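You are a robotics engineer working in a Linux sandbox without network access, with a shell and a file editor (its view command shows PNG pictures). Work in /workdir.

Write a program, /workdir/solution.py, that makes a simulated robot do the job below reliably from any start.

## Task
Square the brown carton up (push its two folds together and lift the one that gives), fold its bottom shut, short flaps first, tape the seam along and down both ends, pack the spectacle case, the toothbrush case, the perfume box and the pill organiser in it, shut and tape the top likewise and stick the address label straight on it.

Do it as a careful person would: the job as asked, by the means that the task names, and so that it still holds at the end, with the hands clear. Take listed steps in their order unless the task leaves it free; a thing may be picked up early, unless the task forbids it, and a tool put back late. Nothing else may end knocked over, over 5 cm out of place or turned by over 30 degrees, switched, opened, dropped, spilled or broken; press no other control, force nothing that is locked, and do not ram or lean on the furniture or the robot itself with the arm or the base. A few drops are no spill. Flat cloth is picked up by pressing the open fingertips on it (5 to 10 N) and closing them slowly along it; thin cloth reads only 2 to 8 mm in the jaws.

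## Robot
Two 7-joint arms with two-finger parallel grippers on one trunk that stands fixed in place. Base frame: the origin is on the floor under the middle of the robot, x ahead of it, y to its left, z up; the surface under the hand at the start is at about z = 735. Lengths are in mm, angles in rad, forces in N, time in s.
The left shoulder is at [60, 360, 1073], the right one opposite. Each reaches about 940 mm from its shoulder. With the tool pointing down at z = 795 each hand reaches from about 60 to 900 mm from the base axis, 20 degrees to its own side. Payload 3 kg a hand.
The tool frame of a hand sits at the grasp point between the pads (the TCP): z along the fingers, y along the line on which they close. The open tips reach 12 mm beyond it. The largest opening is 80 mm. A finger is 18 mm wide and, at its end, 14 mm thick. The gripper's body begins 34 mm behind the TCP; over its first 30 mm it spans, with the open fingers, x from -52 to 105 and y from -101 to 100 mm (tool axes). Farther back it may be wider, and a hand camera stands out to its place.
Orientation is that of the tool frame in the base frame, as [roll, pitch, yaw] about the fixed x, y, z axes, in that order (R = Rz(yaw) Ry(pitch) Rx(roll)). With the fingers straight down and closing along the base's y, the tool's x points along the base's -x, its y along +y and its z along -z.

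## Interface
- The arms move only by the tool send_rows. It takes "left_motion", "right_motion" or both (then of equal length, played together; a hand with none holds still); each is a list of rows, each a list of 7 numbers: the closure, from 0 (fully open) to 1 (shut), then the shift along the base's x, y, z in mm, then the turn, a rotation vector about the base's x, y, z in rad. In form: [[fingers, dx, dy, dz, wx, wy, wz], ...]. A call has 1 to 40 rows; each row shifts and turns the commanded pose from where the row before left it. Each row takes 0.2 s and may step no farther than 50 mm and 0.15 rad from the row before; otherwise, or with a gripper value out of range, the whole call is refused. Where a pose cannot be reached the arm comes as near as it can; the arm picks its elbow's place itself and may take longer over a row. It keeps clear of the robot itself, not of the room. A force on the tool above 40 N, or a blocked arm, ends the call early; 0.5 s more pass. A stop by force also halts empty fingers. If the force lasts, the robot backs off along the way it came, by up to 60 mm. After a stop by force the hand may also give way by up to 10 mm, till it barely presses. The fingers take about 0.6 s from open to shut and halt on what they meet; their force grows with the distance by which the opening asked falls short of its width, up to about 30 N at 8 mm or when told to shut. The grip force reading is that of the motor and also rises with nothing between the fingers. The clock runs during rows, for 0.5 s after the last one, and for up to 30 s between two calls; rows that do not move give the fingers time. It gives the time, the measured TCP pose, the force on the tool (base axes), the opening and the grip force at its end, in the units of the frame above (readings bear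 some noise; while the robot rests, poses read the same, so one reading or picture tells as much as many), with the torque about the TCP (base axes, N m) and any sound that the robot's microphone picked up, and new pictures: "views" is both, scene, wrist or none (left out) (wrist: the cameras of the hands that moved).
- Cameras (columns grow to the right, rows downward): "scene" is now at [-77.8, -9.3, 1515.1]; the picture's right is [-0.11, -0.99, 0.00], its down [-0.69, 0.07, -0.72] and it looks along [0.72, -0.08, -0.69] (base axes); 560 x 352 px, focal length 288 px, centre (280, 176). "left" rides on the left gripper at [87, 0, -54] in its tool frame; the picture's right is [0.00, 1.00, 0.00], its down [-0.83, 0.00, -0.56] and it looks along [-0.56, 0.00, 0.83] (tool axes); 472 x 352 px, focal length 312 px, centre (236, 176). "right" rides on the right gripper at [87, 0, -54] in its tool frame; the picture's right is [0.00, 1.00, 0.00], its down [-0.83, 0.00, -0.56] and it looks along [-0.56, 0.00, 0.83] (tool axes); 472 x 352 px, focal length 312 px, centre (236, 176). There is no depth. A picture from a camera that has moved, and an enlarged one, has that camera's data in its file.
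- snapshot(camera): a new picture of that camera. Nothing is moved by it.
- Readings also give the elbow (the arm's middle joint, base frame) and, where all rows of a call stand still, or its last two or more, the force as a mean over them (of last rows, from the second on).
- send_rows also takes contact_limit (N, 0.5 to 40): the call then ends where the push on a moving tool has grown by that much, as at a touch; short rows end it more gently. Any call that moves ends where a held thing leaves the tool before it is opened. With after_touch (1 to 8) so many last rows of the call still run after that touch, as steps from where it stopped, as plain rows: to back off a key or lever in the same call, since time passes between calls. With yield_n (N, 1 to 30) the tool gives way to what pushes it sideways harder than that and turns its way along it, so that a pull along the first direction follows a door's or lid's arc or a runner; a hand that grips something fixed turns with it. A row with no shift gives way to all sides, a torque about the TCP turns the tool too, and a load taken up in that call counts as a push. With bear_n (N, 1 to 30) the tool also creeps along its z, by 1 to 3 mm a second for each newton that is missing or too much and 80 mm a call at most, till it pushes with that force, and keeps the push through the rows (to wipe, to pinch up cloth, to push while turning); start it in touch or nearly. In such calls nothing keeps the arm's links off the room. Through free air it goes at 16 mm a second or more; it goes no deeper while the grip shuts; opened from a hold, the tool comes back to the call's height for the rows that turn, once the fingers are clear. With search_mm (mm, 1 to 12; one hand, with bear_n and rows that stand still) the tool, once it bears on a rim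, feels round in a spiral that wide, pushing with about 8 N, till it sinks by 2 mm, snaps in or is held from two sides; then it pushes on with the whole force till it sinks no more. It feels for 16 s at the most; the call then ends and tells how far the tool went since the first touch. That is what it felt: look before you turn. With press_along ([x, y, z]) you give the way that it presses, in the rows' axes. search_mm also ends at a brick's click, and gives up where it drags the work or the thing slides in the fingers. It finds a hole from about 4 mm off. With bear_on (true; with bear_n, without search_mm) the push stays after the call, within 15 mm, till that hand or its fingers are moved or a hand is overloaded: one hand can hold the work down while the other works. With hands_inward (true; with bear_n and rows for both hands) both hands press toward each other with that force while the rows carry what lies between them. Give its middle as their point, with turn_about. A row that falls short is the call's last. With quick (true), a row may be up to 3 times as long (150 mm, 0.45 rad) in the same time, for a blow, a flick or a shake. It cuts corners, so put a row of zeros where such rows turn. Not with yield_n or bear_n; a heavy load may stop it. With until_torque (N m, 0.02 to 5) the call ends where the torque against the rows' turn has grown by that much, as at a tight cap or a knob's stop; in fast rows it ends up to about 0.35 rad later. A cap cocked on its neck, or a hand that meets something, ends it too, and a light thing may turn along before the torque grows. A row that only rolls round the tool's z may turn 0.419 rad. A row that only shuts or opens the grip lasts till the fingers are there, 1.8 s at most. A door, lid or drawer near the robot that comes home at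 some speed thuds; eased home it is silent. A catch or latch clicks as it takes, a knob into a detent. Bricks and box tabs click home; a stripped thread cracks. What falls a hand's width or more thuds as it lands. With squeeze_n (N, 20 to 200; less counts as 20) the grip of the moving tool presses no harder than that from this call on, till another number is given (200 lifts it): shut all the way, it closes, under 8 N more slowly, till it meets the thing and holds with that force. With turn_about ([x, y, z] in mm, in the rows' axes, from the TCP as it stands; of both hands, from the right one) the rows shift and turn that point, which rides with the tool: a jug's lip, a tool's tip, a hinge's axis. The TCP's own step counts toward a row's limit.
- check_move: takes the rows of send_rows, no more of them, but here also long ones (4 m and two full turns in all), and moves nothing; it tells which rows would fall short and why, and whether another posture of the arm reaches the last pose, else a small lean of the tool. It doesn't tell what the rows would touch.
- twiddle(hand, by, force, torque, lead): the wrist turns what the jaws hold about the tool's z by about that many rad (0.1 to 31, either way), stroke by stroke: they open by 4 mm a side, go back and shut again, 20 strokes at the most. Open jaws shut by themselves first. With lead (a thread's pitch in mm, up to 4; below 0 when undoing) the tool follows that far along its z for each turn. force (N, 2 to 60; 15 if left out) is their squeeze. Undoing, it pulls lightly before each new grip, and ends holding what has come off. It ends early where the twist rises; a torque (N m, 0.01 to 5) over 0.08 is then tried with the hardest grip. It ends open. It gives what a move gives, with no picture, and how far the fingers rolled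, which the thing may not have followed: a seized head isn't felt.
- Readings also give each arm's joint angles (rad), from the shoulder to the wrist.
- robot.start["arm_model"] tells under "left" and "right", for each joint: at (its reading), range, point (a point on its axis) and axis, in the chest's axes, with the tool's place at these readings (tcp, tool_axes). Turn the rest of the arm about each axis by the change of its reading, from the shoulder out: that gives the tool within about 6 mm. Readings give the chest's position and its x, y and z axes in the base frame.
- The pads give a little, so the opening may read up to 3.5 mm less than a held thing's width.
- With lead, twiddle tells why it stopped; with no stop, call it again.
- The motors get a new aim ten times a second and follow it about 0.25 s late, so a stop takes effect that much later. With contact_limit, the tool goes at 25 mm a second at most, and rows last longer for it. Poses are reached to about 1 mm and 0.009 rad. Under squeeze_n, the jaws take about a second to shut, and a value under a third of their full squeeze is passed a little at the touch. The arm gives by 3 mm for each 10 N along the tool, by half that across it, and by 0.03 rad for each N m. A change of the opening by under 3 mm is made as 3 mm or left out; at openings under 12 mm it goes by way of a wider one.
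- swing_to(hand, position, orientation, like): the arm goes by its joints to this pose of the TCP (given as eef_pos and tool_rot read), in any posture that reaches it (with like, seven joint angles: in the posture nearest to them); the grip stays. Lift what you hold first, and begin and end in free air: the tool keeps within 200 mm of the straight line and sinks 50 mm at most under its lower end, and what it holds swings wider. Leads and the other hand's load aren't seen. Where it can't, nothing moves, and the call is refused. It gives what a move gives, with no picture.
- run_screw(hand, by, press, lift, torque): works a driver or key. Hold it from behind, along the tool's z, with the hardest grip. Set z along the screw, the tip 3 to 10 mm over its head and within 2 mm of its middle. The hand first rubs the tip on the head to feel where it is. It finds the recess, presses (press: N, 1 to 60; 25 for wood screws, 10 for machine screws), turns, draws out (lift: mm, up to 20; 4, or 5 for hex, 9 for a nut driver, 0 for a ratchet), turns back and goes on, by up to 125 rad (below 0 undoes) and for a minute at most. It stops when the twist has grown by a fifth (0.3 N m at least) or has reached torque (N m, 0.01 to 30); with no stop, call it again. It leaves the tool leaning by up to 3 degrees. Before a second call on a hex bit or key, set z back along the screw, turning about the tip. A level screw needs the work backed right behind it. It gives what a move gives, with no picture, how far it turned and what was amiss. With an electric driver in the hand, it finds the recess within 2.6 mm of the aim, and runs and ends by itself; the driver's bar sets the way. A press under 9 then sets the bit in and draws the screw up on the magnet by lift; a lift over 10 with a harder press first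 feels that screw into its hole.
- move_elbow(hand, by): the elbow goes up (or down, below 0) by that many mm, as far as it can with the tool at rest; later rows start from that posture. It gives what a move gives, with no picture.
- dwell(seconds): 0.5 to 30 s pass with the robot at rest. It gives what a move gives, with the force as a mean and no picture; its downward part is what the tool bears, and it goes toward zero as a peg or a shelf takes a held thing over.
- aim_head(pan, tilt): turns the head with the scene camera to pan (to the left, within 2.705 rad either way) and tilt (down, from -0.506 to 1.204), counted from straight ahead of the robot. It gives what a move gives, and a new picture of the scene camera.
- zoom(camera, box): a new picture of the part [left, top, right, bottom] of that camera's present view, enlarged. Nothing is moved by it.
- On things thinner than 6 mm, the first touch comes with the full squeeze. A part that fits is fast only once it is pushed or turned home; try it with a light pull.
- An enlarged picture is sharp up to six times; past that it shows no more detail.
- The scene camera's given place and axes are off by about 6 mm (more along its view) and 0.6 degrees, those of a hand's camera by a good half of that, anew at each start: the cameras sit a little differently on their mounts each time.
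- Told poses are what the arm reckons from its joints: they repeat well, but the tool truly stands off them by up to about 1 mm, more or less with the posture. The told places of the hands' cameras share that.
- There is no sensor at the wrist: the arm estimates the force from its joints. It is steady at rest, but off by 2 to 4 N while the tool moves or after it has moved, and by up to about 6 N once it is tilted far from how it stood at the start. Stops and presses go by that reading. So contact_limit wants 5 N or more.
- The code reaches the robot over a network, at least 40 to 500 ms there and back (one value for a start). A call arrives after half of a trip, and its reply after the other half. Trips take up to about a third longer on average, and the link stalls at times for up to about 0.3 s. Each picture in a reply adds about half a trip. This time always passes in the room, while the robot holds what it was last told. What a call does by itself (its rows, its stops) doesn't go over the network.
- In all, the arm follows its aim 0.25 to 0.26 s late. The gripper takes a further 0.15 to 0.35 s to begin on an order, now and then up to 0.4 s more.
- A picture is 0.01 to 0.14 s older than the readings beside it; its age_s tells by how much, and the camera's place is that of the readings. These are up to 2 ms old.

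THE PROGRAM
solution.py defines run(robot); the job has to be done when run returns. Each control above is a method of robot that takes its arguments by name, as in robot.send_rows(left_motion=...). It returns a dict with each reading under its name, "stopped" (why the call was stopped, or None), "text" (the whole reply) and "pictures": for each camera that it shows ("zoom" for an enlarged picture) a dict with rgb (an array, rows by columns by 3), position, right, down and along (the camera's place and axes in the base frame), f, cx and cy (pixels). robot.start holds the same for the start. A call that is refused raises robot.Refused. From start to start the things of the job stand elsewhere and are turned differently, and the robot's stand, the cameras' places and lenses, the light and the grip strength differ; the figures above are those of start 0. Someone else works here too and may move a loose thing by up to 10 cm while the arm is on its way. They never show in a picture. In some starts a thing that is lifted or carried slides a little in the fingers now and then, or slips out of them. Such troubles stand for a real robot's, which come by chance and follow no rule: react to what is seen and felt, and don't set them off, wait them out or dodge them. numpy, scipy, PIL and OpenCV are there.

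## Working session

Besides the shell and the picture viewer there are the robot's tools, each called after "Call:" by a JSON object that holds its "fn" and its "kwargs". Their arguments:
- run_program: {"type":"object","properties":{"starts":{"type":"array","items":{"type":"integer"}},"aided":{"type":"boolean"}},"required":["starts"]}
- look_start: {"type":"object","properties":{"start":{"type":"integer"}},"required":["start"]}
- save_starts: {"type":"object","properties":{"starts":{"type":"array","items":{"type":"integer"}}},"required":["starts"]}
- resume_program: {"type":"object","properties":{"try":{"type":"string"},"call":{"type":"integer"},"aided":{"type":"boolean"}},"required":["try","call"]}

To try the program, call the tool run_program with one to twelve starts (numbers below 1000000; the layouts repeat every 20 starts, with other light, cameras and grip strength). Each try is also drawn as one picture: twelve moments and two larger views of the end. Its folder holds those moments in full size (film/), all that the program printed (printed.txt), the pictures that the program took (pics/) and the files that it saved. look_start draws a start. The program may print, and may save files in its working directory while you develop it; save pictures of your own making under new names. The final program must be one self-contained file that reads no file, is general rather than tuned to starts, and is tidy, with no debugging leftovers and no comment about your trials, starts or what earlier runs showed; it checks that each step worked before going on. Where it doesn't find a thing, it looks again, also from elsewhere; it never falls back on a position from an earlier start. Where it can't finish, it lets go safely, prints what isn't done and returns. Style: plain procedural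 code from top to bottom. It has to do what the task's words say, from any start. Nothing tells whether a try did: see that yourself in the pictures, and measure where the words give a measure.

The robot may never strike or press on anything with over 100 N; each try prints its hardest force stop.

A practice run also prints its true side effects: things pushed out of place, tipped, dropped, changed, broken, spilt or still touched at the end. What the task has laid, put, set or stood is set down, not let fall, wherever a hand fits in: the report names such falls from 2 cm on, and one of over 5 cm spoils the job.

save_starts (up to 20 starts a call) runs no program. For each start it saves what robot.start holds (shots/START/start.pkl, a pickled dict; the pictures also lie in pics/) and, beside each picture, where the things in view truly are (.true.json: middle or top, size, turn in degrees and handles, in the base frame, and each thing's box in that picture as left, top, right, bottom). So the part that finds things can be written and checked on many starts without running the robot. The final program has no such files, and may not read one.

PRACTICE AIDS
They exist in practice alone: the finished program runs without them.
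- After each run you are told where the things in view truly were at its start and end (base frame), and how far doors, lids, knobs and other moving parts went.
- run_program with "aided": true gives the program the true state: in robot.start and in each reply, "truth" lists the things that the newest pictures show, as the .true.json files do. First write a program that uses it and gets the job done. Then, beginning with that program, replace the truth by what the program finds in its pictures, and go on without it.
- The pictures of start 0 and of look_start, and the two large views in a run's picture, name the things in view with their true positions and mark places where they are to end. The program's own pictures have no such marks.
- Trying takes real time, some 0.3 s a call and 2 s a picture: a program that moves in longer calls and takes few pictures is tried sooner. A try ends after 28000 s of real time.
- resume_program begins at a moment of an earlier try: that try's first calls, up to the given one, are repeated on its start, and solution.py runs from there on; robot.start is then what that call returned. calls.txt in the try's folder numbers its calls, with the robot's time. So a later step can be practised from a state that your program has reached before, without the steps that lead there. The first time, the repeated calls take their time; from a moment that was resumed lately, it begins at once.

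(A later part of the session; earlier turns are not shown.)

View /workdir/m.png

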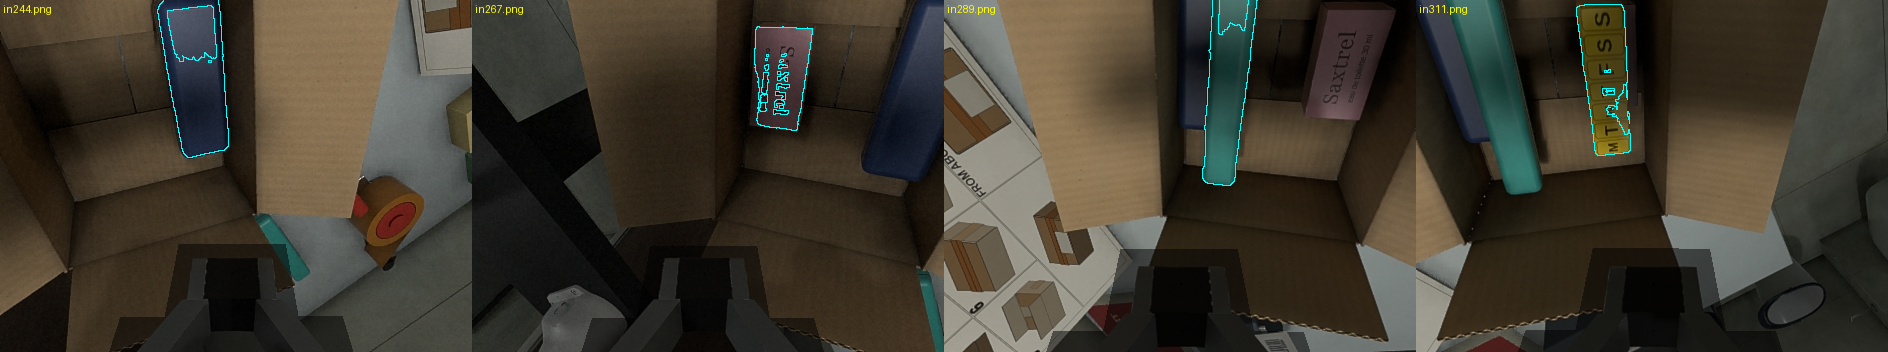

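```bash
cd /workdir; wc src/*; cat src/a_base.py src/b_kin.py src/c_models.py
```

```text
   99   462  3163 src/a_base.py
  113   869  5465 src/b_kin.py
   69   606  3745 src/c_models.py
  193  1277  9881 src/d_see.py
  213  1900 11918 src/e_routes.py
  228  1137  9170 src/f_move.py
  132   816  6206 src/g_look.py
  543  3001 24093 src/h_steps.py
   89   520  3845 src/i_label.py
   27   171  1389 src/z_run.py
 1706 10759 78875 total
"""Make up a flat carton, pack it, tape it and label it with two arms.

Lengths are in mm, forces in N, joint angles in rad and all other angles in degrees.
A pose is (position, rotation matrix); a waypoint may add the closure of the fingers.
Things are modelled as sets of boxes, which serve both to find them in pictures and to keep clear of them.
"""
from itertools import product

import cv2
import numpy as np
from scipy.optimize import least_squares
from scipy.spatial.transform import Rotation

HANDS = ('left', 'right')
UP = np.array([0., 0., 1.])
TABLE, TABLE_LENGTH = 735., 1100.

# The latest readings, the commanded poses and what is known of the cameras and the things.
S = {}


# ---------------------------------------------------------------- geometry

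def vec(*values):
    return np.array(values, float)


def unit(v):
    return v / np.linalg.norm(v)


def sin(angle):
    return np.sin(np.radians(angle))


def cos(angle):
    return np.cos(np.radians(angle))


def turn(axis, angle):
    return Rotation.from_rotvec(unit(axis) * np.radians(angle)).as_matrix()


def heading(yaw):
    """The level direction of this yaw and the one to its right."""
    return vec(cos(yaw), sin(yaw), 0), vec(sin(yaw), -cos(yaw), 0)


def wrap(angle, period=180):
    return (angle + period / 2) % period - period / 2


def tool(z, side):
    """Tool orientation with the fingers along z and the camera toward side."""
    z = unit(z)
    x = unit(side - z * (side @ z))
    return np.column_stack([x, np.cross(z, x), z])


def other_way(route):
    """The same route with the two fingers swapped."""
    return [(w[0], w[1] * vec(-1, -1, 1), *w[2:]) for w in route]


def between(a, b, step, angle):
    """Poses from a (left out) to b in steps of at most step mm and angle rad."""
    shift, spin = b[0] - a[0], Rotation.from_matrix(b[1] @ a[1].T).as_rotvec()
    n = int(max(np.linalg.norm(shift) / step, np.linalg.norm(spin) / angle)) + 1
    return [(a[0] + shift * s, Rotation.from_rotvec(spin * s).as_matrix() @ a[1]) for s in np.arange(1, n + 1) / n]


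def dense(route, step=40, angle=.15):
    return [route[0][:2]] + [p for a, b in zip(route, route[1:]) for p in between(a, b, step, angle)]


CORNERS = np.array([[i, j, k] for i in (0, 1) for j in (0, 1) for k in (0, 1)], float)


def block(low, high, axes=np.eye(3), origin=0.):
    """The eight corners of the box from low to high, in axes given as rows."""
    return origin + (np.array(low) + CORNERS * np.subtract(high, low)) @ np.array(axes)


def stand(boxes, x, y, yaw):
    """Boxes given in a thing's own frame, put on the table at this place."""
    return np.array(boxes) @ turn(UP, yaw).T + vec(x, y, TABLE)


def distance(points, boxes):
    """How far each point lies outside the nearest of the boxes (below 0 inside)."""
    nearest = np.full(points.shape[:-1], 999.)
    for box in boxes:
        sides = box[[4, 2, 1]] - box[0]
        size = np.linalg.norm(sides, axis=1)
        out = np.abs((points - box.mean(0)) @ (sides.T / size)) - size / 2
        nearest = np.minimum(nearest, np.linalg.norm(np.maximum(out, 0), axis=-1) + np.minimum(out.max(-1), 0))
    return nearest


# ---------------------------------------------------------------- the arms' kinematics

LIMITS = np.array([[-2.862, 2.862], [-1.727, 1.727], [-2.862, 2.862], [.105, 3.036],
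                   [-2.862, 2.862], [-.575, 3.124], [-3.647, 2.076]])
SHOULDER = {'left': vec(60, 360, 1073), 'right': vec(60, -360, 1073)}
SENSE = {'left': vec(-1, 1, -1, 1, -1, 1, -1), 'right': np.ones(7)}
LINKS = np.array([[0, 0, 0], [0, 0, 0], [0, 0, 316], [82.5, 0, 0], [-82.5, 0, 384], [0, 0, 0], [-88, 0, 0]])
REST = vec(0, -.5, 0, 1.9, 0, 1.74, 0)
# Balls that fill an arm, as (link, centre, radius), and a hand without its fingers, as (centre, radius).
ARM_BALLS = [(2, (0, 0, 0), 58), (2, (0, 0, -100), 62), (3, (0, 68, 0), 50), (3, (0, -68, 0), 50),
             (3, (-82.5, 0, 80), 60), (4, (0, 0, -200), 62), (4, (0, 0, 0), 58), (4, (0, 85, 0), 48),
             (4, (0, -85, 0), 48), (6, (0, 0, -35), 50), (6, (0, 0, 60), 50)]
ARM_RADII = np.array([ball[2] for ball in ARM_BALLS])
HAND_BALLS = np.array([(0, y, z, r) for y in (-80, -54, -27, 0, 27, 54, 80) for z, r in ((-56, 23), (-80, 27))]
                      + [(-37, 0, -60, 15), (-37, 0, -80, 15), (55, 0, -68, 16), (86, 0, -62, 19)])


def about(axis, angles):
    matrix = np.zeros(np.shape(angles) + (3, 3))
    j, k = (axis + 1) % 3, (axis + 2) % 3
    matrix[..., axis, axis] = 1
    matrix[..., j, j] = matrix[..., k, k] = np.cos(angles)
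    matrix[..., k, j] = np.sin(angles)
    matrix[..., j, k] = -np.sin(angles)
    return matrix


def chain(hand, q):
    """The frames of the seven joints and of the tool, for any array of postures."""
    q = q * SENSE[hand]
    p, R, frames = SHOULDER[hand], np.eye(3), []
    for i in range(7):
        p = p + R @ LINKS[i]
        R = R @ about(1 if i % 2 else 2, q[..., i])
        frames.append((p + 0 * R[..., 0], R))
    return frames + [(p + 207 * R[..., 2], R)]


def arm_balls(hand, q):
    frames = chain(hand, q)
    return np.stack([frames[i][0] + frames[i][1] @ vec(*centre) for i, centre, _ in ARM_BALLS], -2)


def hand_balls(p, R, closure=0.):
    """Rows of centre and radius that fill a hand with its fingers."""
    half = 40 * (1 - closure)
    fingers = [(0, side * (half + r - 1), z, r) for side in (1, -1) for z, r in ((5, 8), (-9, 10), (-24, 13))]
    balls = np.vstack([fingers, HAND_BALLS])
    return np.c_[p + balls[:, :3] @ R.T, balls[:, 3]]


def swept(route):
    """The balls of a hand all along a route."""
    return np.vstack([hand_balls(*route[0])] + [hand_balls(p, R, *b[2:]) for a, b in zip(route, route[1:]) for p, R in between(a, b, 12, .12)])


def specks(boxes):
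    """Balls of no size all over the boxes."""
    shares = np.mgrid[0:1:9j, 0:1:3j, 0:1:3j].reshape(3, -1).T
    return np.vstack([np.c_[box[0] + shares @ (box[[4, 2, 1]] - box[0]), 0 * shares[:, 0]] for box in boxes])


def room(balls, boxes, by=0.):
    """The least gap between the boxes and the balls, shifted by so much; it is exact up to 30 mm."""
    low = balls[balls[:, 2] - balls[:, 3] < np.max(boxes, axis=(0, 1))[2] + 30]
    return (distance(low[:, :3] + by, boxes) - low[:, 3]).min(initial=30)


def postures(hand, p, R, n=120):
    """All postures that reach a pose, for n angles of the last joint."""
    q7 = np.tile(np.linspace(-np.pi, np.pi, n, endpoint=False), 4)
    wrist_over, shoulder = np.repeat([0, 0, 1, 1], n), np.repeat([1, -1, 1, -1], n)
    R6 = R @ about(2, -q7)
    wrist = p - 207 * R[:, 2] + 88 * R6[..., 0] - SHOULDER[hand]
    a, b = 316 * 384 - 82.5 ** 2, 82.5 * 700
    with np.errstate(invalid='ignore', divide='ignore'):
        q4 = np.arctan2(b, a) + np.arccos(((wrist ** 2).sum(1) - 2 * 82.5 ** 2 - 316 ** 2 - 384 ** 2) / 2 / np.hypot(a, b))
        u = about(1, -q4) @ vec(82.5, 0, 316) + LINKS[4]
        w = np.einsum('nji,nj->ni', R6, wrist)
        q5 = np.arcsin(-w[:, 1] / u[:, 0])
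    q5 = np.where(wrist_over, np.pi - q5, q5)
    q6 = np.arctan2(u[:, 0] * np.cos(q5), u[:, 2]) - np.arctan2(w[:, 0], w[:, 2])
    z = R6 @ about(1, -q6) @ about(2, -q5) @ about(1, -q4)
    q1 = np.arctan2(shoulder * z[:, 1, 2], shoulder * z[:, 0, 2])
    q2 = shoulder * np.arccos(np.clip(z[:, 2, 2], -1, 1))
    q3 = np.arctan2(shoulder * z[:, 2, 1], -shoulder * z[:, 2, 0])
    q = np.stack([q1, q2, q3, q4, q5, q6, q7], 1) * SENSE[hand]
    q = wrap(q[np.isfinite(q).all(1)] - LIMITS.mean(1), 2 * np.pi) + LIMITS.mean(1)
    return q[((q > LIMITS[:, 0]) & (q < LIMITS[:, 1])).all(1)]


def in_reach(hand, waypoint):
    """Whether the arm gets there without stretching out straight."""
    return (postures(hand, *waypoint[:2])[:, 3] > .75).any()


def track(hand, q, poses):
    """The joint paths (pose, posture, joint) that the arm takes along the poses from the postures q."""
    q, path = np.atleast_2d(q), []
    for p, R in poses:
        for _ in range(3):
            frames = chain(hand, q)
            tip, facing = frames[-1]
            axes = np.stack([frames[i][1][..., 1 if i % 2 else 2] * SENSE[hand][i] for i in range(7)], 1)
            arms = tip[:, None] - np.stack([frames[i][0] for i in range(7)], 1)
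            J = np.concatenate([np.cross(axes, arms) / 1000, axes], 2)
            error = np.concatenate([(p - tip) / 1000, Rotation.from_matrix(R @ facing.transpose(0, 2, 1)).as_rotvec()], 1)
            change = J @ np.linalg.solve(J.transpose(0, 2, 1) @ J + 1e-4 * np.eye(6), error[..., None])
            q = q + np.clip(change[..., 0], -.3, .3)
        path.append(q)


# ---------------------------------------------------------------- the things

# The carton: half its inside length and width, half the walls' height, the flaps' length, the card's thickness.
HALF_LONG, HALF_WIDE, HALF_HIGH, FLAP, CARD = 120., 85., 50.5, 85., 3.5
SHORT_HINGE = HALF_HIGH - CARD
# The height of the upper hinge line over the table, on the other flaps and on the closed bottom.
RIM = {False: 2 * HALF_HIGH + FLAP + .5, True: 2 * HALF_HIGH + 2}
# The upper flaps' angles inward, from the right long one round by the short one ahead.
OPEN, TUCKED, SPREAD, SHUT = (0, 0, 0, 0), (0, 60, 0, 60), (-64, 0, -64, 0), (90, 90, 90, 90)
# The things to pack, in order: their size, and how much smaller their round edges make them look.
ITEMS = {'spectacle case': ((145, 52, 34), 10), 'perfume box': ((85, 45, 36), 2),
         'toothbrush case': ((185, 32, 26), 7), 'pill organiser': ((125, 34, 22), 5)}
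# How high the label lies on its feeder, and how far to the right of the seam its middle is to go.
LABEL_HEIGHT, LABEL_LANE = 75., -43.
# The tape gun lies on its side. Its frame: from the middle of the handle, x toward the roller, z up.
GUN_HEIGHT = 29.
ROLLER = vec(236, -33, 0)
GUN = np.array([block((-57, -10, -14), (70, 10, 14)), block((0, -1, -25), (134, 1, 25), turn(UP, 59.7), vec(167.5, 64.7, 0))]
               + [block((-52, -14, -26), (52, 14, 26), turn(UP, a), vec(130.5, 26, 0)) for a in range(0, 180, 30)])


def panels(corners, hinge, lower, upper):
    """The walls round these four corners and their flaps, folded inward by the given angles (None for no flap)."""
    boxes = []
    for i in range(4):
        start, along = corners[i], corners[(i + 1) % 4] - corners[i]
        length = np.linalg.norm(along)
        along = along / length
        out = np.cross(along, hinge)
        boxes.append(block((0, 0, -HALF_HIGH), (length, CARD, HALF_HIGH), (along, out, hinge), start))
        for way, angle in ((-hinge, lower[i]), (hinge, upper[i])):
            if angle is not None:
                axes = along, out * cos(angle) + way * sin(angle), way * cos(angle) - out * sin(angle)
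                boxes.append(block((2.5, 0, 0), (length - 2.5, CARD, FLAP), axes, start + way * (SHORT_HINGE if i % 2 else HALF_HIGH)))
    return np.array(boxes)


def flat_carton(x, y, yaw):
    """The carton lying flat about the middle between its folds; its own y runs to the fold that lies on the table."""
    low, lifted = CARD, CARD + 2 * HALF_WIDE * sin(2)
    corners = [vec(0, 205, low), vec(0, -35, low), vec(0, -205, lifted), vec(0, 35, lifted)]
    return stand(panels(corners, vec(-1, 0, 0), [0] * 4, [0] * 4), x, y, yaw)


def carton(x, y, yaw, right=0., ahead=0., left=0., behind=0., shear=0., upright=False):
    """The standing carton, its seam along yaw, with the angles of its upper flaps."""
    z, lean = RIM[upright] - HALF_HIGH, HALF_WIDE * sin(shear)
    corners = [vec(a * HALF_LONG + b * lean, b * HALF_WIDE * cos(shear), z) for a, b in ((-1, -1), (1, -1), (1, 1), (-1, 1))]
    return stand(panels(corners, UP, [90 if upright else 0] * 4, [right, ahead, left, behind]), x, y, yaw)


def brick(x, y, yaw, size):
    return stand([block((-size[0] / 2, -size[1] / 2, 0), (size[0] / 2, size[1] / 2, size[2]))], x, y, yaw)


def gun(x, y, yaw):
    return stand(GUN + UP * GUN_HEIGHT, x, y, yaw)


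def label(x, y, yaw, height=LABEL_HEIGHT):
    """The label, its long side along yaw."""
    return stand([block((-57, -38, height - .3), (57, 38, height))], x, y, yaw)


def feeder(x, y, yaw):
    """The feeder under the label at this place, with the label's free end."""
    return stand([block((-33, -60, 0), (85, 60, LABEL_HEIGHT)), block((-57, -38, LABEL_HEIGHT - 3), (0, 38, LABEL_HEIGHT))], x, y, yaw)
```

```bash
cd /workdir; cat src/d_see.py src/e_routes.py
```

```text
# ---------------------------------------------------------------- pictures

# Colours against the table's grey, as (least hue, most hue, least saturation, most saturation, least brightness).
COLOURS = {'carton': (15, 48, .25, 9, .08), 'tape': (20, 47, .78, 9, .1), 'gun': (-15, 50, .52, 9, .08),
           'hub': (-20, 17, .45, 9, .12),
           'spectacle case': (-170, -105, .22, 9, .1), 'perfume box': (-55, 4, .12, .55, .45),
           'toothbrush case': (155, 205, .32, 9, .1), 'pill organiser': (46, 75, .65, 9, .2),
           'label': (-180, 180, 0, .2, 1.22), 'paper': (-180, 180, 0, .22, .65)}


def project(view, points, mount=None):
    """Pixels and depths of points; mount is the camera's error as a shift and a rotation vector."""
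    mount = S['mount'][view['camera']] if mount is None else mount
    local = ((points - view['position']) @ view['axes'].T - mount[:3]) @ Rotation.from_rotvec(mount[3:]).as_matrix()
    depth = np.maximum(local[..., 2:], 5.)
    return view['f'] * local[..., :2] / depth + vec(view['cx'] - .5, view['cy'] - .5), depth[..., 0]


def on_level(view, pixel, z):
    """Where the ray through a pixel meets the height z."""
    mount = S['mount'][view['camera']]
    ray = vec(pixel[0] + .5 - view['cx'], pixel[1] + .5 - view['cy'], view['f'])
    ray = Rotation.from_rotvec(mount[3:]).apply(ray) @ view['axes']
    origin = view['position'] + mount[:3] @ view['axes']
    return origin + ray * (z - origin[2]) / min(ray[2], -1e-6)


def sample(image, pixels):
    """An image's values at these pixels, and nan outside it."""
    grid = np.clip(pixels, -9, 9999).astype(np.float32).reshape(-1, 1 if pixels.ndim < 3 else pixels.shape[-2], 2)
    values = cv2.remap(image.astype(np.float32), grid, None, cv2.INTER_LINEAR, borderValue=(np.nan,) * 3)
    return values.reshape(pixels.shape[:-1] + image.shape[2:])


def silhouette(view, boxes):
    image = np.zeros(view['rgb'].shape[:2], np.uint8)
    for pixels in project(view, boxes)[0]:
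        cv2.fillConvexPoly(image, cv2.convexHull(np.clip(pixels * 8, -1e5, 1e5).astype(np.int32)), 1, shift=3)
    return image


def hidden_by_robot(view):
    """The pixels that the robot itself covers."""
    hidden = np.zeros(view['rgb'].shape[:2], np.uint8)
    for hand in HANDS:
        p, R = pose(hand)
        half = S[hand + '_width'] / 2
        fingers = [block((-11, side * (half - 1), -36), (11, side * (half + thick), tip), R.T, p)
                   for side in (1, -1) for thick, tip in ((18, 14), (30, -12))]
        hidden |= silhouette(view, np.array(fingers))
        if hand == view['camera']:
            continue
        arm = np.c_[arm_balls(hand, joints(hand)), ARM_RADII]
        limbs = [np.linspace(arm[i], arm[j], 6) for i, j in ((0, 1), (4, 5), (5, 7), (5, 8), (6, 9), (9, 10))]
        balls = np.vstack(limbs + [arm, hand_balls(p, R)[6:]])
        for pixel, depth, radius in zip(*project(view, balls[:, :3]), balls[:, 3]):
            if depth > radius and np.abs(pixel).max() < 1e4:
                cv2.circle(hidden, (int(pixel[0]), int(pixel[1])), int(view['f'] * (radius + 6) / depth), 1, -1)
    return hidden > 0


def make_view(camera, picture):
    view = dict(picture, camera=camera, axes=np.array([picture[k] for k in ('right', 'down', 'along')], float))
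    view['hidden'] = hidden_by_robot(view)
    return view


def set_white(views):
    """Take a camera's grey from the middle of the table."""
    near, right, left = S['table']
    grid = np.mgrid[near + 20:near + 340:40j, right + 230:left - 100:60j].reshape(2, -1).T
    points = np.c_[grid, np.full(len(grid), TABLE)]
    colours = np.vstack([sample(np.where(v['hidden'][..., None], np.nan, v['rgb']), project(v, points)[0]) for v in views])
    logs = np.log(colours[np.isfinite(colours).all(1)] + 5)
    greys = logs[np.ptp(logs, axis=1) < .28]
    white = np.median(greys if len(greys) > 20 else logs, axis=0)
    for reach in (.2, .12, .08):
        off = logs - white
        near = (np.ptp(off, axis=1) < reach) & (np.abs(off[:, 1]) < .3)
        white = np.median(logs[near], axis=0) if near.any() else white
    S['white'][views[0]['camera']] = np.exp(white) - 5


def mask(view, colour):
    """Which pixels have this colour."""
    if colour not in view:
        light = cv2.GaussianBlur(view['rgb'].astype(np.float32), (0, 0), .8) / S['white'][view['camera']]
        r, g, b = np.log(light + .02).transpose(2, 0, 1)
        x, y = (2 * r - g - b) / 6 ** .5, (g - b) / 2 ** .5
        hue0, hue1, pale, deep, dark = COLOURS[colour]
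        saturation = np.hypot(x, y)
        view[colour] = (((np.degrees(np.arctan2(y, x)) - hue0) % 360 <= hue1 - hue0) & (saturation >= pale) & (saturation < deep)
                        & (light.max(2) > dark))
    return view[colour]


def outline(view, boxes, colour, reach):
    """Match points on the outline of the boxes with the nearest border of the colour, within reach mm.

    Gives the points (as two corners and a share), the normals in mm a pixel, the matched pixels and the number tried.
    """
    pixels = project(view, boxes)[0]
    ends, shares = [], []
    for k, corners in enumerate(pixels):
        hull = cv2.convexHull(corners.astype(np.float32), returnPoints=False)[:, 0]
        for i, j in zip(hull, np.roll(hull, -1)):
            n = min(int(np.linalg.norm(corners[j] - corners[i]) / 5), 150)
            ends += [(8 * k + i, 8 * k + j)] * n
            shares += list((np.arange(n) + .5) / n)
    ends, shares = np.array(ends + [(0, 7)]), np.array(shares + [.5])[:, None]
    a, b = boxes.reshape(-1, 3)[ends.T]
    at, depth = project(view, a + (b - a) * shares)
    along = np.diff(pixels.reshape(-1, 2)[ends], axis=1)[:, 0]
    normal = along[:, ::-1] * vec(1, -1) / (np.linalg.norm(along, axis=1, keepdims=True) + 1e-9)
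    scale = depth / view['f']
    offsets = np.linspace(-1, 1, 41) * np.maximum(reach / scale, 2.5)[:, None]
    lines = at[:, None] + offsets[..., None] * normal[:, None]
    seen = (sample(silhouette(view, boxes), at + 2.5 * normal) < .1) & (sample(view['hidden'], lines).sum(1) == 0)
    profile = sample(cv2.GaussianBlur(mask(view, colour).astype(np.float32), (0, 0), 1), lines) - .5
    steps = (profile[:, :-1] >= 0) & (profile[:, 1:] < 0)
    rows, i = np.arange(len(at)), np.where(steps, np.abs(np.arange(40) - 19.5), 99).argmin(1)
    found = seen & steps[rows, i]
    part = profile[rows, i] / (profile[rows, i] - profile[rows, i + 1] + 1e-9)
    border = lines[rows, i] + part[:, None] * (lines[rows, i + 1] - lines[rows, i])
    return ends[found], shares[found], (normal * scale[:, None])[found], border[found], seen.sum()


def fit(model, guess, spread, colour, views, reaches=(14, 8, 4), cameras=()):
    """Fit model(*values) to the borders of a colour, and with it the mounts of the named cameras.

    The values stay within about spread of the guess. Gives them and the share of the outline that matches.
    """
    n = len(guess)
    values = np.r_[guess, np.zeros(6 * len(cameras))]
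    prior = values.copy()
    spread = np.r_[spread, np.ravel([vec(4, 4, 7, .008, .008, .008) * (1 if c == 'scene' else .55) for c in cameras])]

    def errors(values):
        corners = model(*values[:n]).reshape(-1, 3)
        mounts = dict(zip(cameras, values[n:].reshape(-1, 6)))
        out = []
        for view, (ends, shares, normal, border, _) in zip(views, matches):
            a, b = corners[ends.T]
            out.append(((project(view, a + (b - a) * shares, mounts.get(view['camera']))[0] - border) * normal).sum(1))
        return np.concatenate(out)

    def cost(values):
        off = errors(values)
        return np.r_[np.sign(off) * np.sqrt(np.log1p((off * 4 / reach) ** 2)), 2 * (values - prior) / spread]

    for reach in reaches:
        matches = [outline(view, model(*values[:n]), colour, reach) for view in views]
        values = least_squares(cost, values, x_scale=spread, max_nfev=12).x
        S['mount'].update(zip(cameras, values[n:].reshape(-1, 6)))
    return values[:n], (np.abs(errors(values)) < 2.5).sum() / max(sum(match[4] for match in matches), 25)


def search(model, starts, colour, views):
    """From each start, shift and turn the model till it covers the most of the colour; the best come first."""
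    gains = [np.where(view['hidden'], 0, mask(view, colour) * 2 - 1).astype(np.int8) for view in views]

    def cover(values):
        boxes = model(*values)
        return sum((silhouette(view, boxes) * gain).sum() for view, gain in zip(views, gains))

    results = []
    for start in starts:
        values = np.array(start, float)
        best = cover(values)
        for step in (24, 12, 6, 3):
            for _ in range(8):
                trials = values + np.eye(3, len(values))[[0, 1, 2, 0, 1, 2]] * vec(1, 1, .6, -1, -1, -.6)[:, None] * step
                scores = [cover(trial) for trial in trials]
                if max(scores) <= best:
                    break
                values, best = trials[np.argmax(scores)], max(scores)
        results.append((best, values))
    return [values for _, values in sorted(results, key=lambda result: -result[0])]


def patches(view, colour, z, area):
    """The places, at height z, of the patches of a colour that are about area mm2 large in the picture."""
    image = cv2.morphologyEx((mask(view, colour) & ~view['hidden']).astype(np.uint8), cv2.MORPH_OPEN, np.ones((2, 2), np.uint8))
    _, _, stats, middles = cv2.connectedComponentsWithStats(image)
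    found = []
    for pixels, middle in zip(stats[1:, cv2.CC_STAT_AREA], middles[1:]):
        place = on_level(view, middle, z)
        ratio = pixels * (project(view, place)[1] / view['f']) ** 2 / area
        if .15 < ratio < 3 and 380 < place[0] < 1200 and abs(place[1]) < 850:
            found.append((abs(np.log(ratio)), place))
    return [place for _, place in sorted(found, key=lambda patch: patch[0])[:4]]


# ---------------------------------------------------------------- routes

def tip_at(point, z, side, closure):
    """The waypoint that puts the middle between the fingertips on a point."""
    R = tool(z, side)
    return point - 12 * R[:, 2], R, closure


def raised(waypoint, shift):
    return (waypoint[0] + shift, *waypoint[1:])


def carton_axes(place, upright):
    """The seam's direction u, the direction w to its right, and points from the middle of the upper hinge lines."""
    u, w = heading(place[2])
    return u, w, lambda a, b, h: vec(place[0], place[1], TABLE + RIM[upright] + h) + u * a + w * b


def half_diagonal(angle):
    """How far the flat carton's two folds are from its middle when they have opened by this angle."""
    return np.hypot(HALF_LONG + HALF_WIDE * cos(angle), HALF_WIDE * sin(angle))


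def squaring_routes(flat, goal):
    """Stages of (step, {hand: route}) that square the flat carton up and stand it at goal, bottom flaps up."""
    def pair(middle, frame, left, right, lean):
        ways = []
        for side, offset in ((1, left), (-1, right)):
            R = frame @ turn(vec(1, 0, 0), -side * lean) @ tool(-UP, vec(0, side, 0))
            ways.append((middle + frame @ offset - R @ vec(-9, 0, 12), R, .45))
        return ways

    def folds(angle, push):
        """Where the two folds are when the walls have opened by this angle and the right fold has risen."""
        tilt = angle * .415
        return (vec(-12, 205 - 240 * (1 - cos(tilt)) - push, 3.5 + 240 * sin(tilt) + min(angle, 1)),
                vec(-12, -205 + 170 * (1 - cos(angle - tilt)) + push, 9 + 170 * sin(angle - tilt) - min(angle, 3)))

    def lying(angle, push, height=0):
        return pair(vec(flat[0], flat[1], TABLE + height), turn(UP, flat[2]), *folds(angle, push), 7)

    def carried(x, y, z, angle, lean, roll, yaw):
        half = half_diagonal(angle) - 2
        return pair(vec(x, y, z), turn(UP, yaw) @ turn(vec(0, 1, 0), roll), vec(-12, half, 0), vec(-12, -half, 0), lean)

    start = vec(flat[0], flat[1], TABLE) + turn(UP, flat[2]) @ (sum(folds(60, 3)) / 2 * vec(0, 1, 1))
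    air, down = vec(goal[0] - 50, goal[1] + 40, 950), vec(goal[0], goal[1], TABLE + HALF_HIGH + FLAP + .5)
    yaw = goal[2] - 53
    keys = np.array([(*start, 60, 7, 0, flat[2]), (*(start + air)[:2] / 2, 940, 75, 50, 0, flat[2] / 2),
                     (*air, 85, 90, 0, 0), (*air, 95, 90, 90, 0), (*down + 26 * UP, 126, 90, 90, yaw),
                     (*down, 126, 90, 90, yaw), (*down, 60, 90, 90, yaw)])
    stages = [(45, [lying(0, -9, 130)]), (15, [lying(0, -9, 45), lying(0, -9, 10)]), (5, [lying(0, -9)]), (4, [lying(0, 7)]),
              (5, [lying(6, 7), lying(12, 7), lying(20, 6), lying(28, 5)]), (10, [lying(45, 4), lying(60, 3)])]
    for a, b, n in zip(keys, keys[1:], (16, 12, 20, 14, 5, 20)):
        stages.append((45, [carried(*key) for key in np.linspace(a, b, n + 1)[1:]]))
    stages.append((45, [[raised(way, 150 * UP) for way in stages[-1][1][-1]]]))
    return [(step, {hand: [both[i] for both in ways] for i, hand in enumerate(HANDS)}) for step, ways in stages]


def bending_route(hand, place, shear, goal, angle):
    """One hand's part in pushing the standing carton's folds together till they open by this angle, and leaving it at goal."""
    def fold(place, opened, height):
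        out = heading(place[2] + 35 - shear / 3)[0] * (1 if hand == 'left' else -1)
        middle = vec(place[0], place[1], TABLE + 150 + height)
        return tip_at(middle + out * half_diagonal(opened), -out * cos(15) - UP * sin(15), UP, .72)

    return ([fold(place, 55 - shear, 150), fold(place, 55 - shear, 0), fold(place, 110, 0)]
            + [fold(goal, angle, 0), fold(goal, 55, 0), fold(goal, 55, 150)])


def tucking_route(hand, place, side):
    """One hand's part in bending a short bottom flap far inward, where it keeps the carton square."""
    u, w, at = carton_axes(place, False)
    out = u * np.sign(u[1]) * (1 if hand == 'left' else -1)

    def finger(angle):
        lean = np.interp(angle, [-20, 30, 128], [14, 20, 32])
        point = at(0, -26 * side, -CARD) + out * HALF_LONG + 46 * (UP * cos(angle) - out * sin(angle))
        point += (out * cos(angle) + UP * sin(angle)) * (CARD + 14 * abs(cos(angle + lean)))
        return tip_at(point, -out * sin(lean) - UP * cos(lean), w * side, 1.)

    above = raised(finger(-20), 70 * UP)
    return [above] + [finger(a) for a in (*np.linspace(-20, 128, 20), 110, 90, 70, 50)] + [above]


def dragging_routes(place, goal, upright, flaps):
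    """Routes that pinch one of the flaps (0 to 3, standing up) and drag the carton to goal, clear of the table's edge."""
    routes = []
    spin = wrap(goal[2] - place[2])
    for flap in flaps:
        def pinch(share, height, closure):
            x, y, yaw = place + share * vec(goal[0] - place[0], goal[1] - place[1], spin)
            inside = S['table'][0] + 118 - 2 * abs(yaw - 90) if 0 < share < 1 and not upright else 0
            u, w, at = carton_axes((max(x, inside), y, yaw), upright)
            if flap % 2:
                return at((2 - flap) * (HALF_LONG + CARD / 2), 0, 60 + height), tool(-UP, w), closure
            return at(0, (1 - flap) * (HALF_WIDE + CARD / 2), 67 + height), tool(-UP, u), closure

        route = [pinch(0, 90, .4), pinch(0, 0, .4)] + [pinch(s, 0, 1) for s in np.linspace(0, 1, 9)] + [pinch(1, 0, .4), pinch(1, 90, .4)]
        routes += [route, other_way(route)]
    return routes


def closing_routes(place, upright, flaps):
    """The parts of both hands in shutting the upper flaps, which stand at these angles."""
    u, w, at = carton_axes(place, upright)
    far, near = flaps[0], flaps[2]

    def level(depth, b, h, closure, pitch, roll=0):
        side = UP * cos(roll) - w * sin(roll)
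        return tip_at(at(HALF_LONG - depth, b, h), -u * cos(pitch) - side * sin(pitch), side, closure)

    def pinch(angle, closure, depth=33):
        return level(depth, HALF_WIDE - 68 * sin(angle) + 1.75 * cos(angle), 68 * cos(angle) + 1.75 * sin(angle), closure, 8, angle)

    def straddle(depth, b, h):
        return tip_at(at(depth + 40 - HALF_LONG, b, h) + 9 * leaning[:, 0], leaning[:, 2], w, 0.)

    def above(a, b, h):
        return tip_at(at(a, b, h), -UP, -u, 0.)

    def hook(angle, depth, gap):
        """One open finger behind the near long flap, depth below its edge."""
        edge = at(50, -HALF_WIDE, 0) + (w * sin(angle) + UP * cos(angle)) * FLAP - (w * cos(angle) - UP * sin(angle)) * CARD
        back, across = w * sin(angle * .45) + UP * cos(angle * .45), w * cos(angle * .45) - UP * sin(angle * .45)
        return tip_at(edge + across * (40 - gap) - back * depth, -back, -u, 0.)

    leaning = tool(w * sin(25) - UP * cos(25), w)
    near_short = [(-15, 10, 130), (-15, 10, 62), (-3, 10, 62), (29, 10, 55), (52, 6, 35), (56, 6, 29)]
    far_short = [(-25, 130), (-15, 58), (0, 58), (34, 54), (34, 25), (34, -8)]
    held = straddle(80, 2, -6)
    return {
        'shorts': {'left': [level(d, 40, h + 8.5, 1., 15) for d, h in far_short], 'right': [straddle(*x) for x in near_short]},
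        'hold shorts': {'right': [straddle(63, 2, 11), straddle(80, 2, 7), held]},
        'reach long': {'left': [level(-20, 40, 25, 1., 15), pinch(far, .3, -20), pinch(far, .3)]},
        'first long': {'left': [pinch(a, 1.) for a in np.linspace(far, 62, int((62 - far) / 8) + 1)]},
        'cross over': {'right': [raised(held, UP * h - w * 15) for h in (25, 125)] + [above(50, -57, 120)] * int(near < -20)
                       + [hook(near, -35, 16), hook(near, 22, 16)]},
        'second long': {'right': [hook(a, 16 - a / 10, 0) for a in np.arange(near + 10, -4, 10)]
                        + [above(50, 70 * sin(a) - 3.5 * cos(a) - 45, 70 * cos(a) + 3.5 * sin(a)) for a in (10, 20, 32, 43)] + [above(50, 0, 36)]},
        'let go': {'left': [pinch(62, .75), pinch(62, .75, -20)]},
        'press': {'right': [above(50, 0, 3)]},
        'reach seam': {'left': [level(-20, 0, 40, 0., 20), level(30, 0, 25, 0., 20)]},
        'take over': {'left': [level(30, 0, 3, 0., 20)]},
        'shift': {'right': [above(50, 0, 40), above(-85, 0, 40), above(-85, 0, 10)]},
        'press again': {'right': [above(-85, 0, -1)]}}


def hold(place, upright, beside, height):
    """The left hand's waypoint over the shut flaps: across the seam, or beside the way of the tape gun."""
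    u, w, at = carton_axes(place, upright)
    a, b, bearing, lean, closure = (60, 60, 18, 45, .4) if beside else (58, -2, 42, 24, 0.)
    out = w * cos(bearing) + u * sin(bearing)
    return tip_at(at(a, b, height + 2 + 9 * sin(lean)), -out * sin(lean) - UP * cos(lean), out, closure)


# The right hand's pose in the tape gun's frame, and the arm's posture at the beginning of a strip.
GUN_GRASP = vec(56, 0, 2.5), tool(vec(sin(28), 0, -cos(28)), vec(1, 0, 0))
TAPING_POSTURE = vec(1.35, .75, -1.5, 1.8, 1.86, .91, -1.52)


def taping_routes(place, upright):
    """The parts of the tape gun's way up one end, along the seam and down the other end, its roller just off the card."""
    u, w, at = carton_axes(place, upright)

    def roller(a, h, tilt):
        nose = -u * sin(tilt) - UP * cos(tilt)
        frame = np.column_stack([nose, np.cross(-w, nose), -w])
        return at(a, 0, h) + frame @ (GUN_GRASP[0] - ROLLER), frame @ GUN_GRASP[1], 1.

    parts = {'come': [(-160, 130, -10), (-160, 70, -25), (-152, -65, -25)],
             'first end': [(-142, -65, -25), (-140, -35, -25), (-139, -3, -25)],
             'first edge': [(-128, 16, -25), (-121, 20, -25)],
             'seam': np.linspace((-112, 18, -25), (-60, 18, 0), 6),
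             'rest of seam': [*np.linspace((-30, 18, 4), (60, 18, 15), 4), *np.linspace((70, 18, 20), (112, 18, 38), 5)],
             'second edge': [(122, 15, 50), (133, 13, 56), (140, 3, 58)],
             'second end': [(139, -9, 58), (138, -30, 58), (136, -63, 58)],
             'leave': [(170, -50, 50), (170, 60, 45), (60, 80, 15), (-160, 130, -10)]}
    return {name: [roller(*x) for x in ways] for name, ways in parts.items()}


def turning_route(hand, place, goal):
    """One hand's part in turning the carton over about a diagonal, with a corner between its fingers."""
    def corner(middle, bearing, roll, pitch, gap):
        axis = heading(bearing)[0]
        out = axis if hand == 'left' else -axis
        z = -out * cos(pitch) - UP * sin(pitch)
        return tip_at(middle + out * (135.3 + gap + 9 * sin(pitch)), z, turn(axis, roll) @ -UP, .55)

    first, last = (place[2] - 32.8) % 180, 92
    start, end = vec(place[0], place[1], TABLE + 126), vec(goal[0], goal[1], TABLE + 74)
    air = (start + end) / 2 + UP * 116
    return ([corner(start + 110 * UP, first, 0, 15, 50), corner(start, first, 0, 15, 30)]
            + [corner(start + h * UP, first, 0, 15, -3) for h in (0, 15)]
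            + [corner(air, (first + last) / 2, roll, 0, -3) for roll in range(0, 181, 15)]
            + [corner(end + h * UP, last, 180, 15, gap) for h, gap in ((15, -3), (0, -3), (0, 35), (110, 55))])


def spreading_route(hand, place, upright):
    """One hand's part in bending a long flap far outward, so that it stays out of the way."""
    u, w, at = carton_axes(place, upright)
    out = w * np.sign(w[1]) * (1 if hand == 'left' else -1)
    near = out[0] < 0

    def finger(angle):
        lean = np.interp(angle, [0, 60, 130], [30, 10, 10] if near else [0, -5, -5])
        point = at(0, 0, 0) + out * (HALF_WIDE - max(0, lean - angle) * .3) + np.interp(angle, [0, 60], [65, 55]) * (out * sin(angle) + UP * cos(angle))
        return tip_at(point + (UP * sin(angle) - out * cos(angle)) * 9 * abs(cos(angle + lean)), -out * sin(lean) - UP * cos(lean), out, 1.)

    return ([raised(finger(-10), 90 * UP + out * 80 * near), raised(finger(-10), 45 * UP)]
            + [finger(a) for a in (-10, 15, 30, 45, 60, 75, 90, 110, 130, 110, 90, 60)] + [raised(finger(60), 120 * UP)])
```

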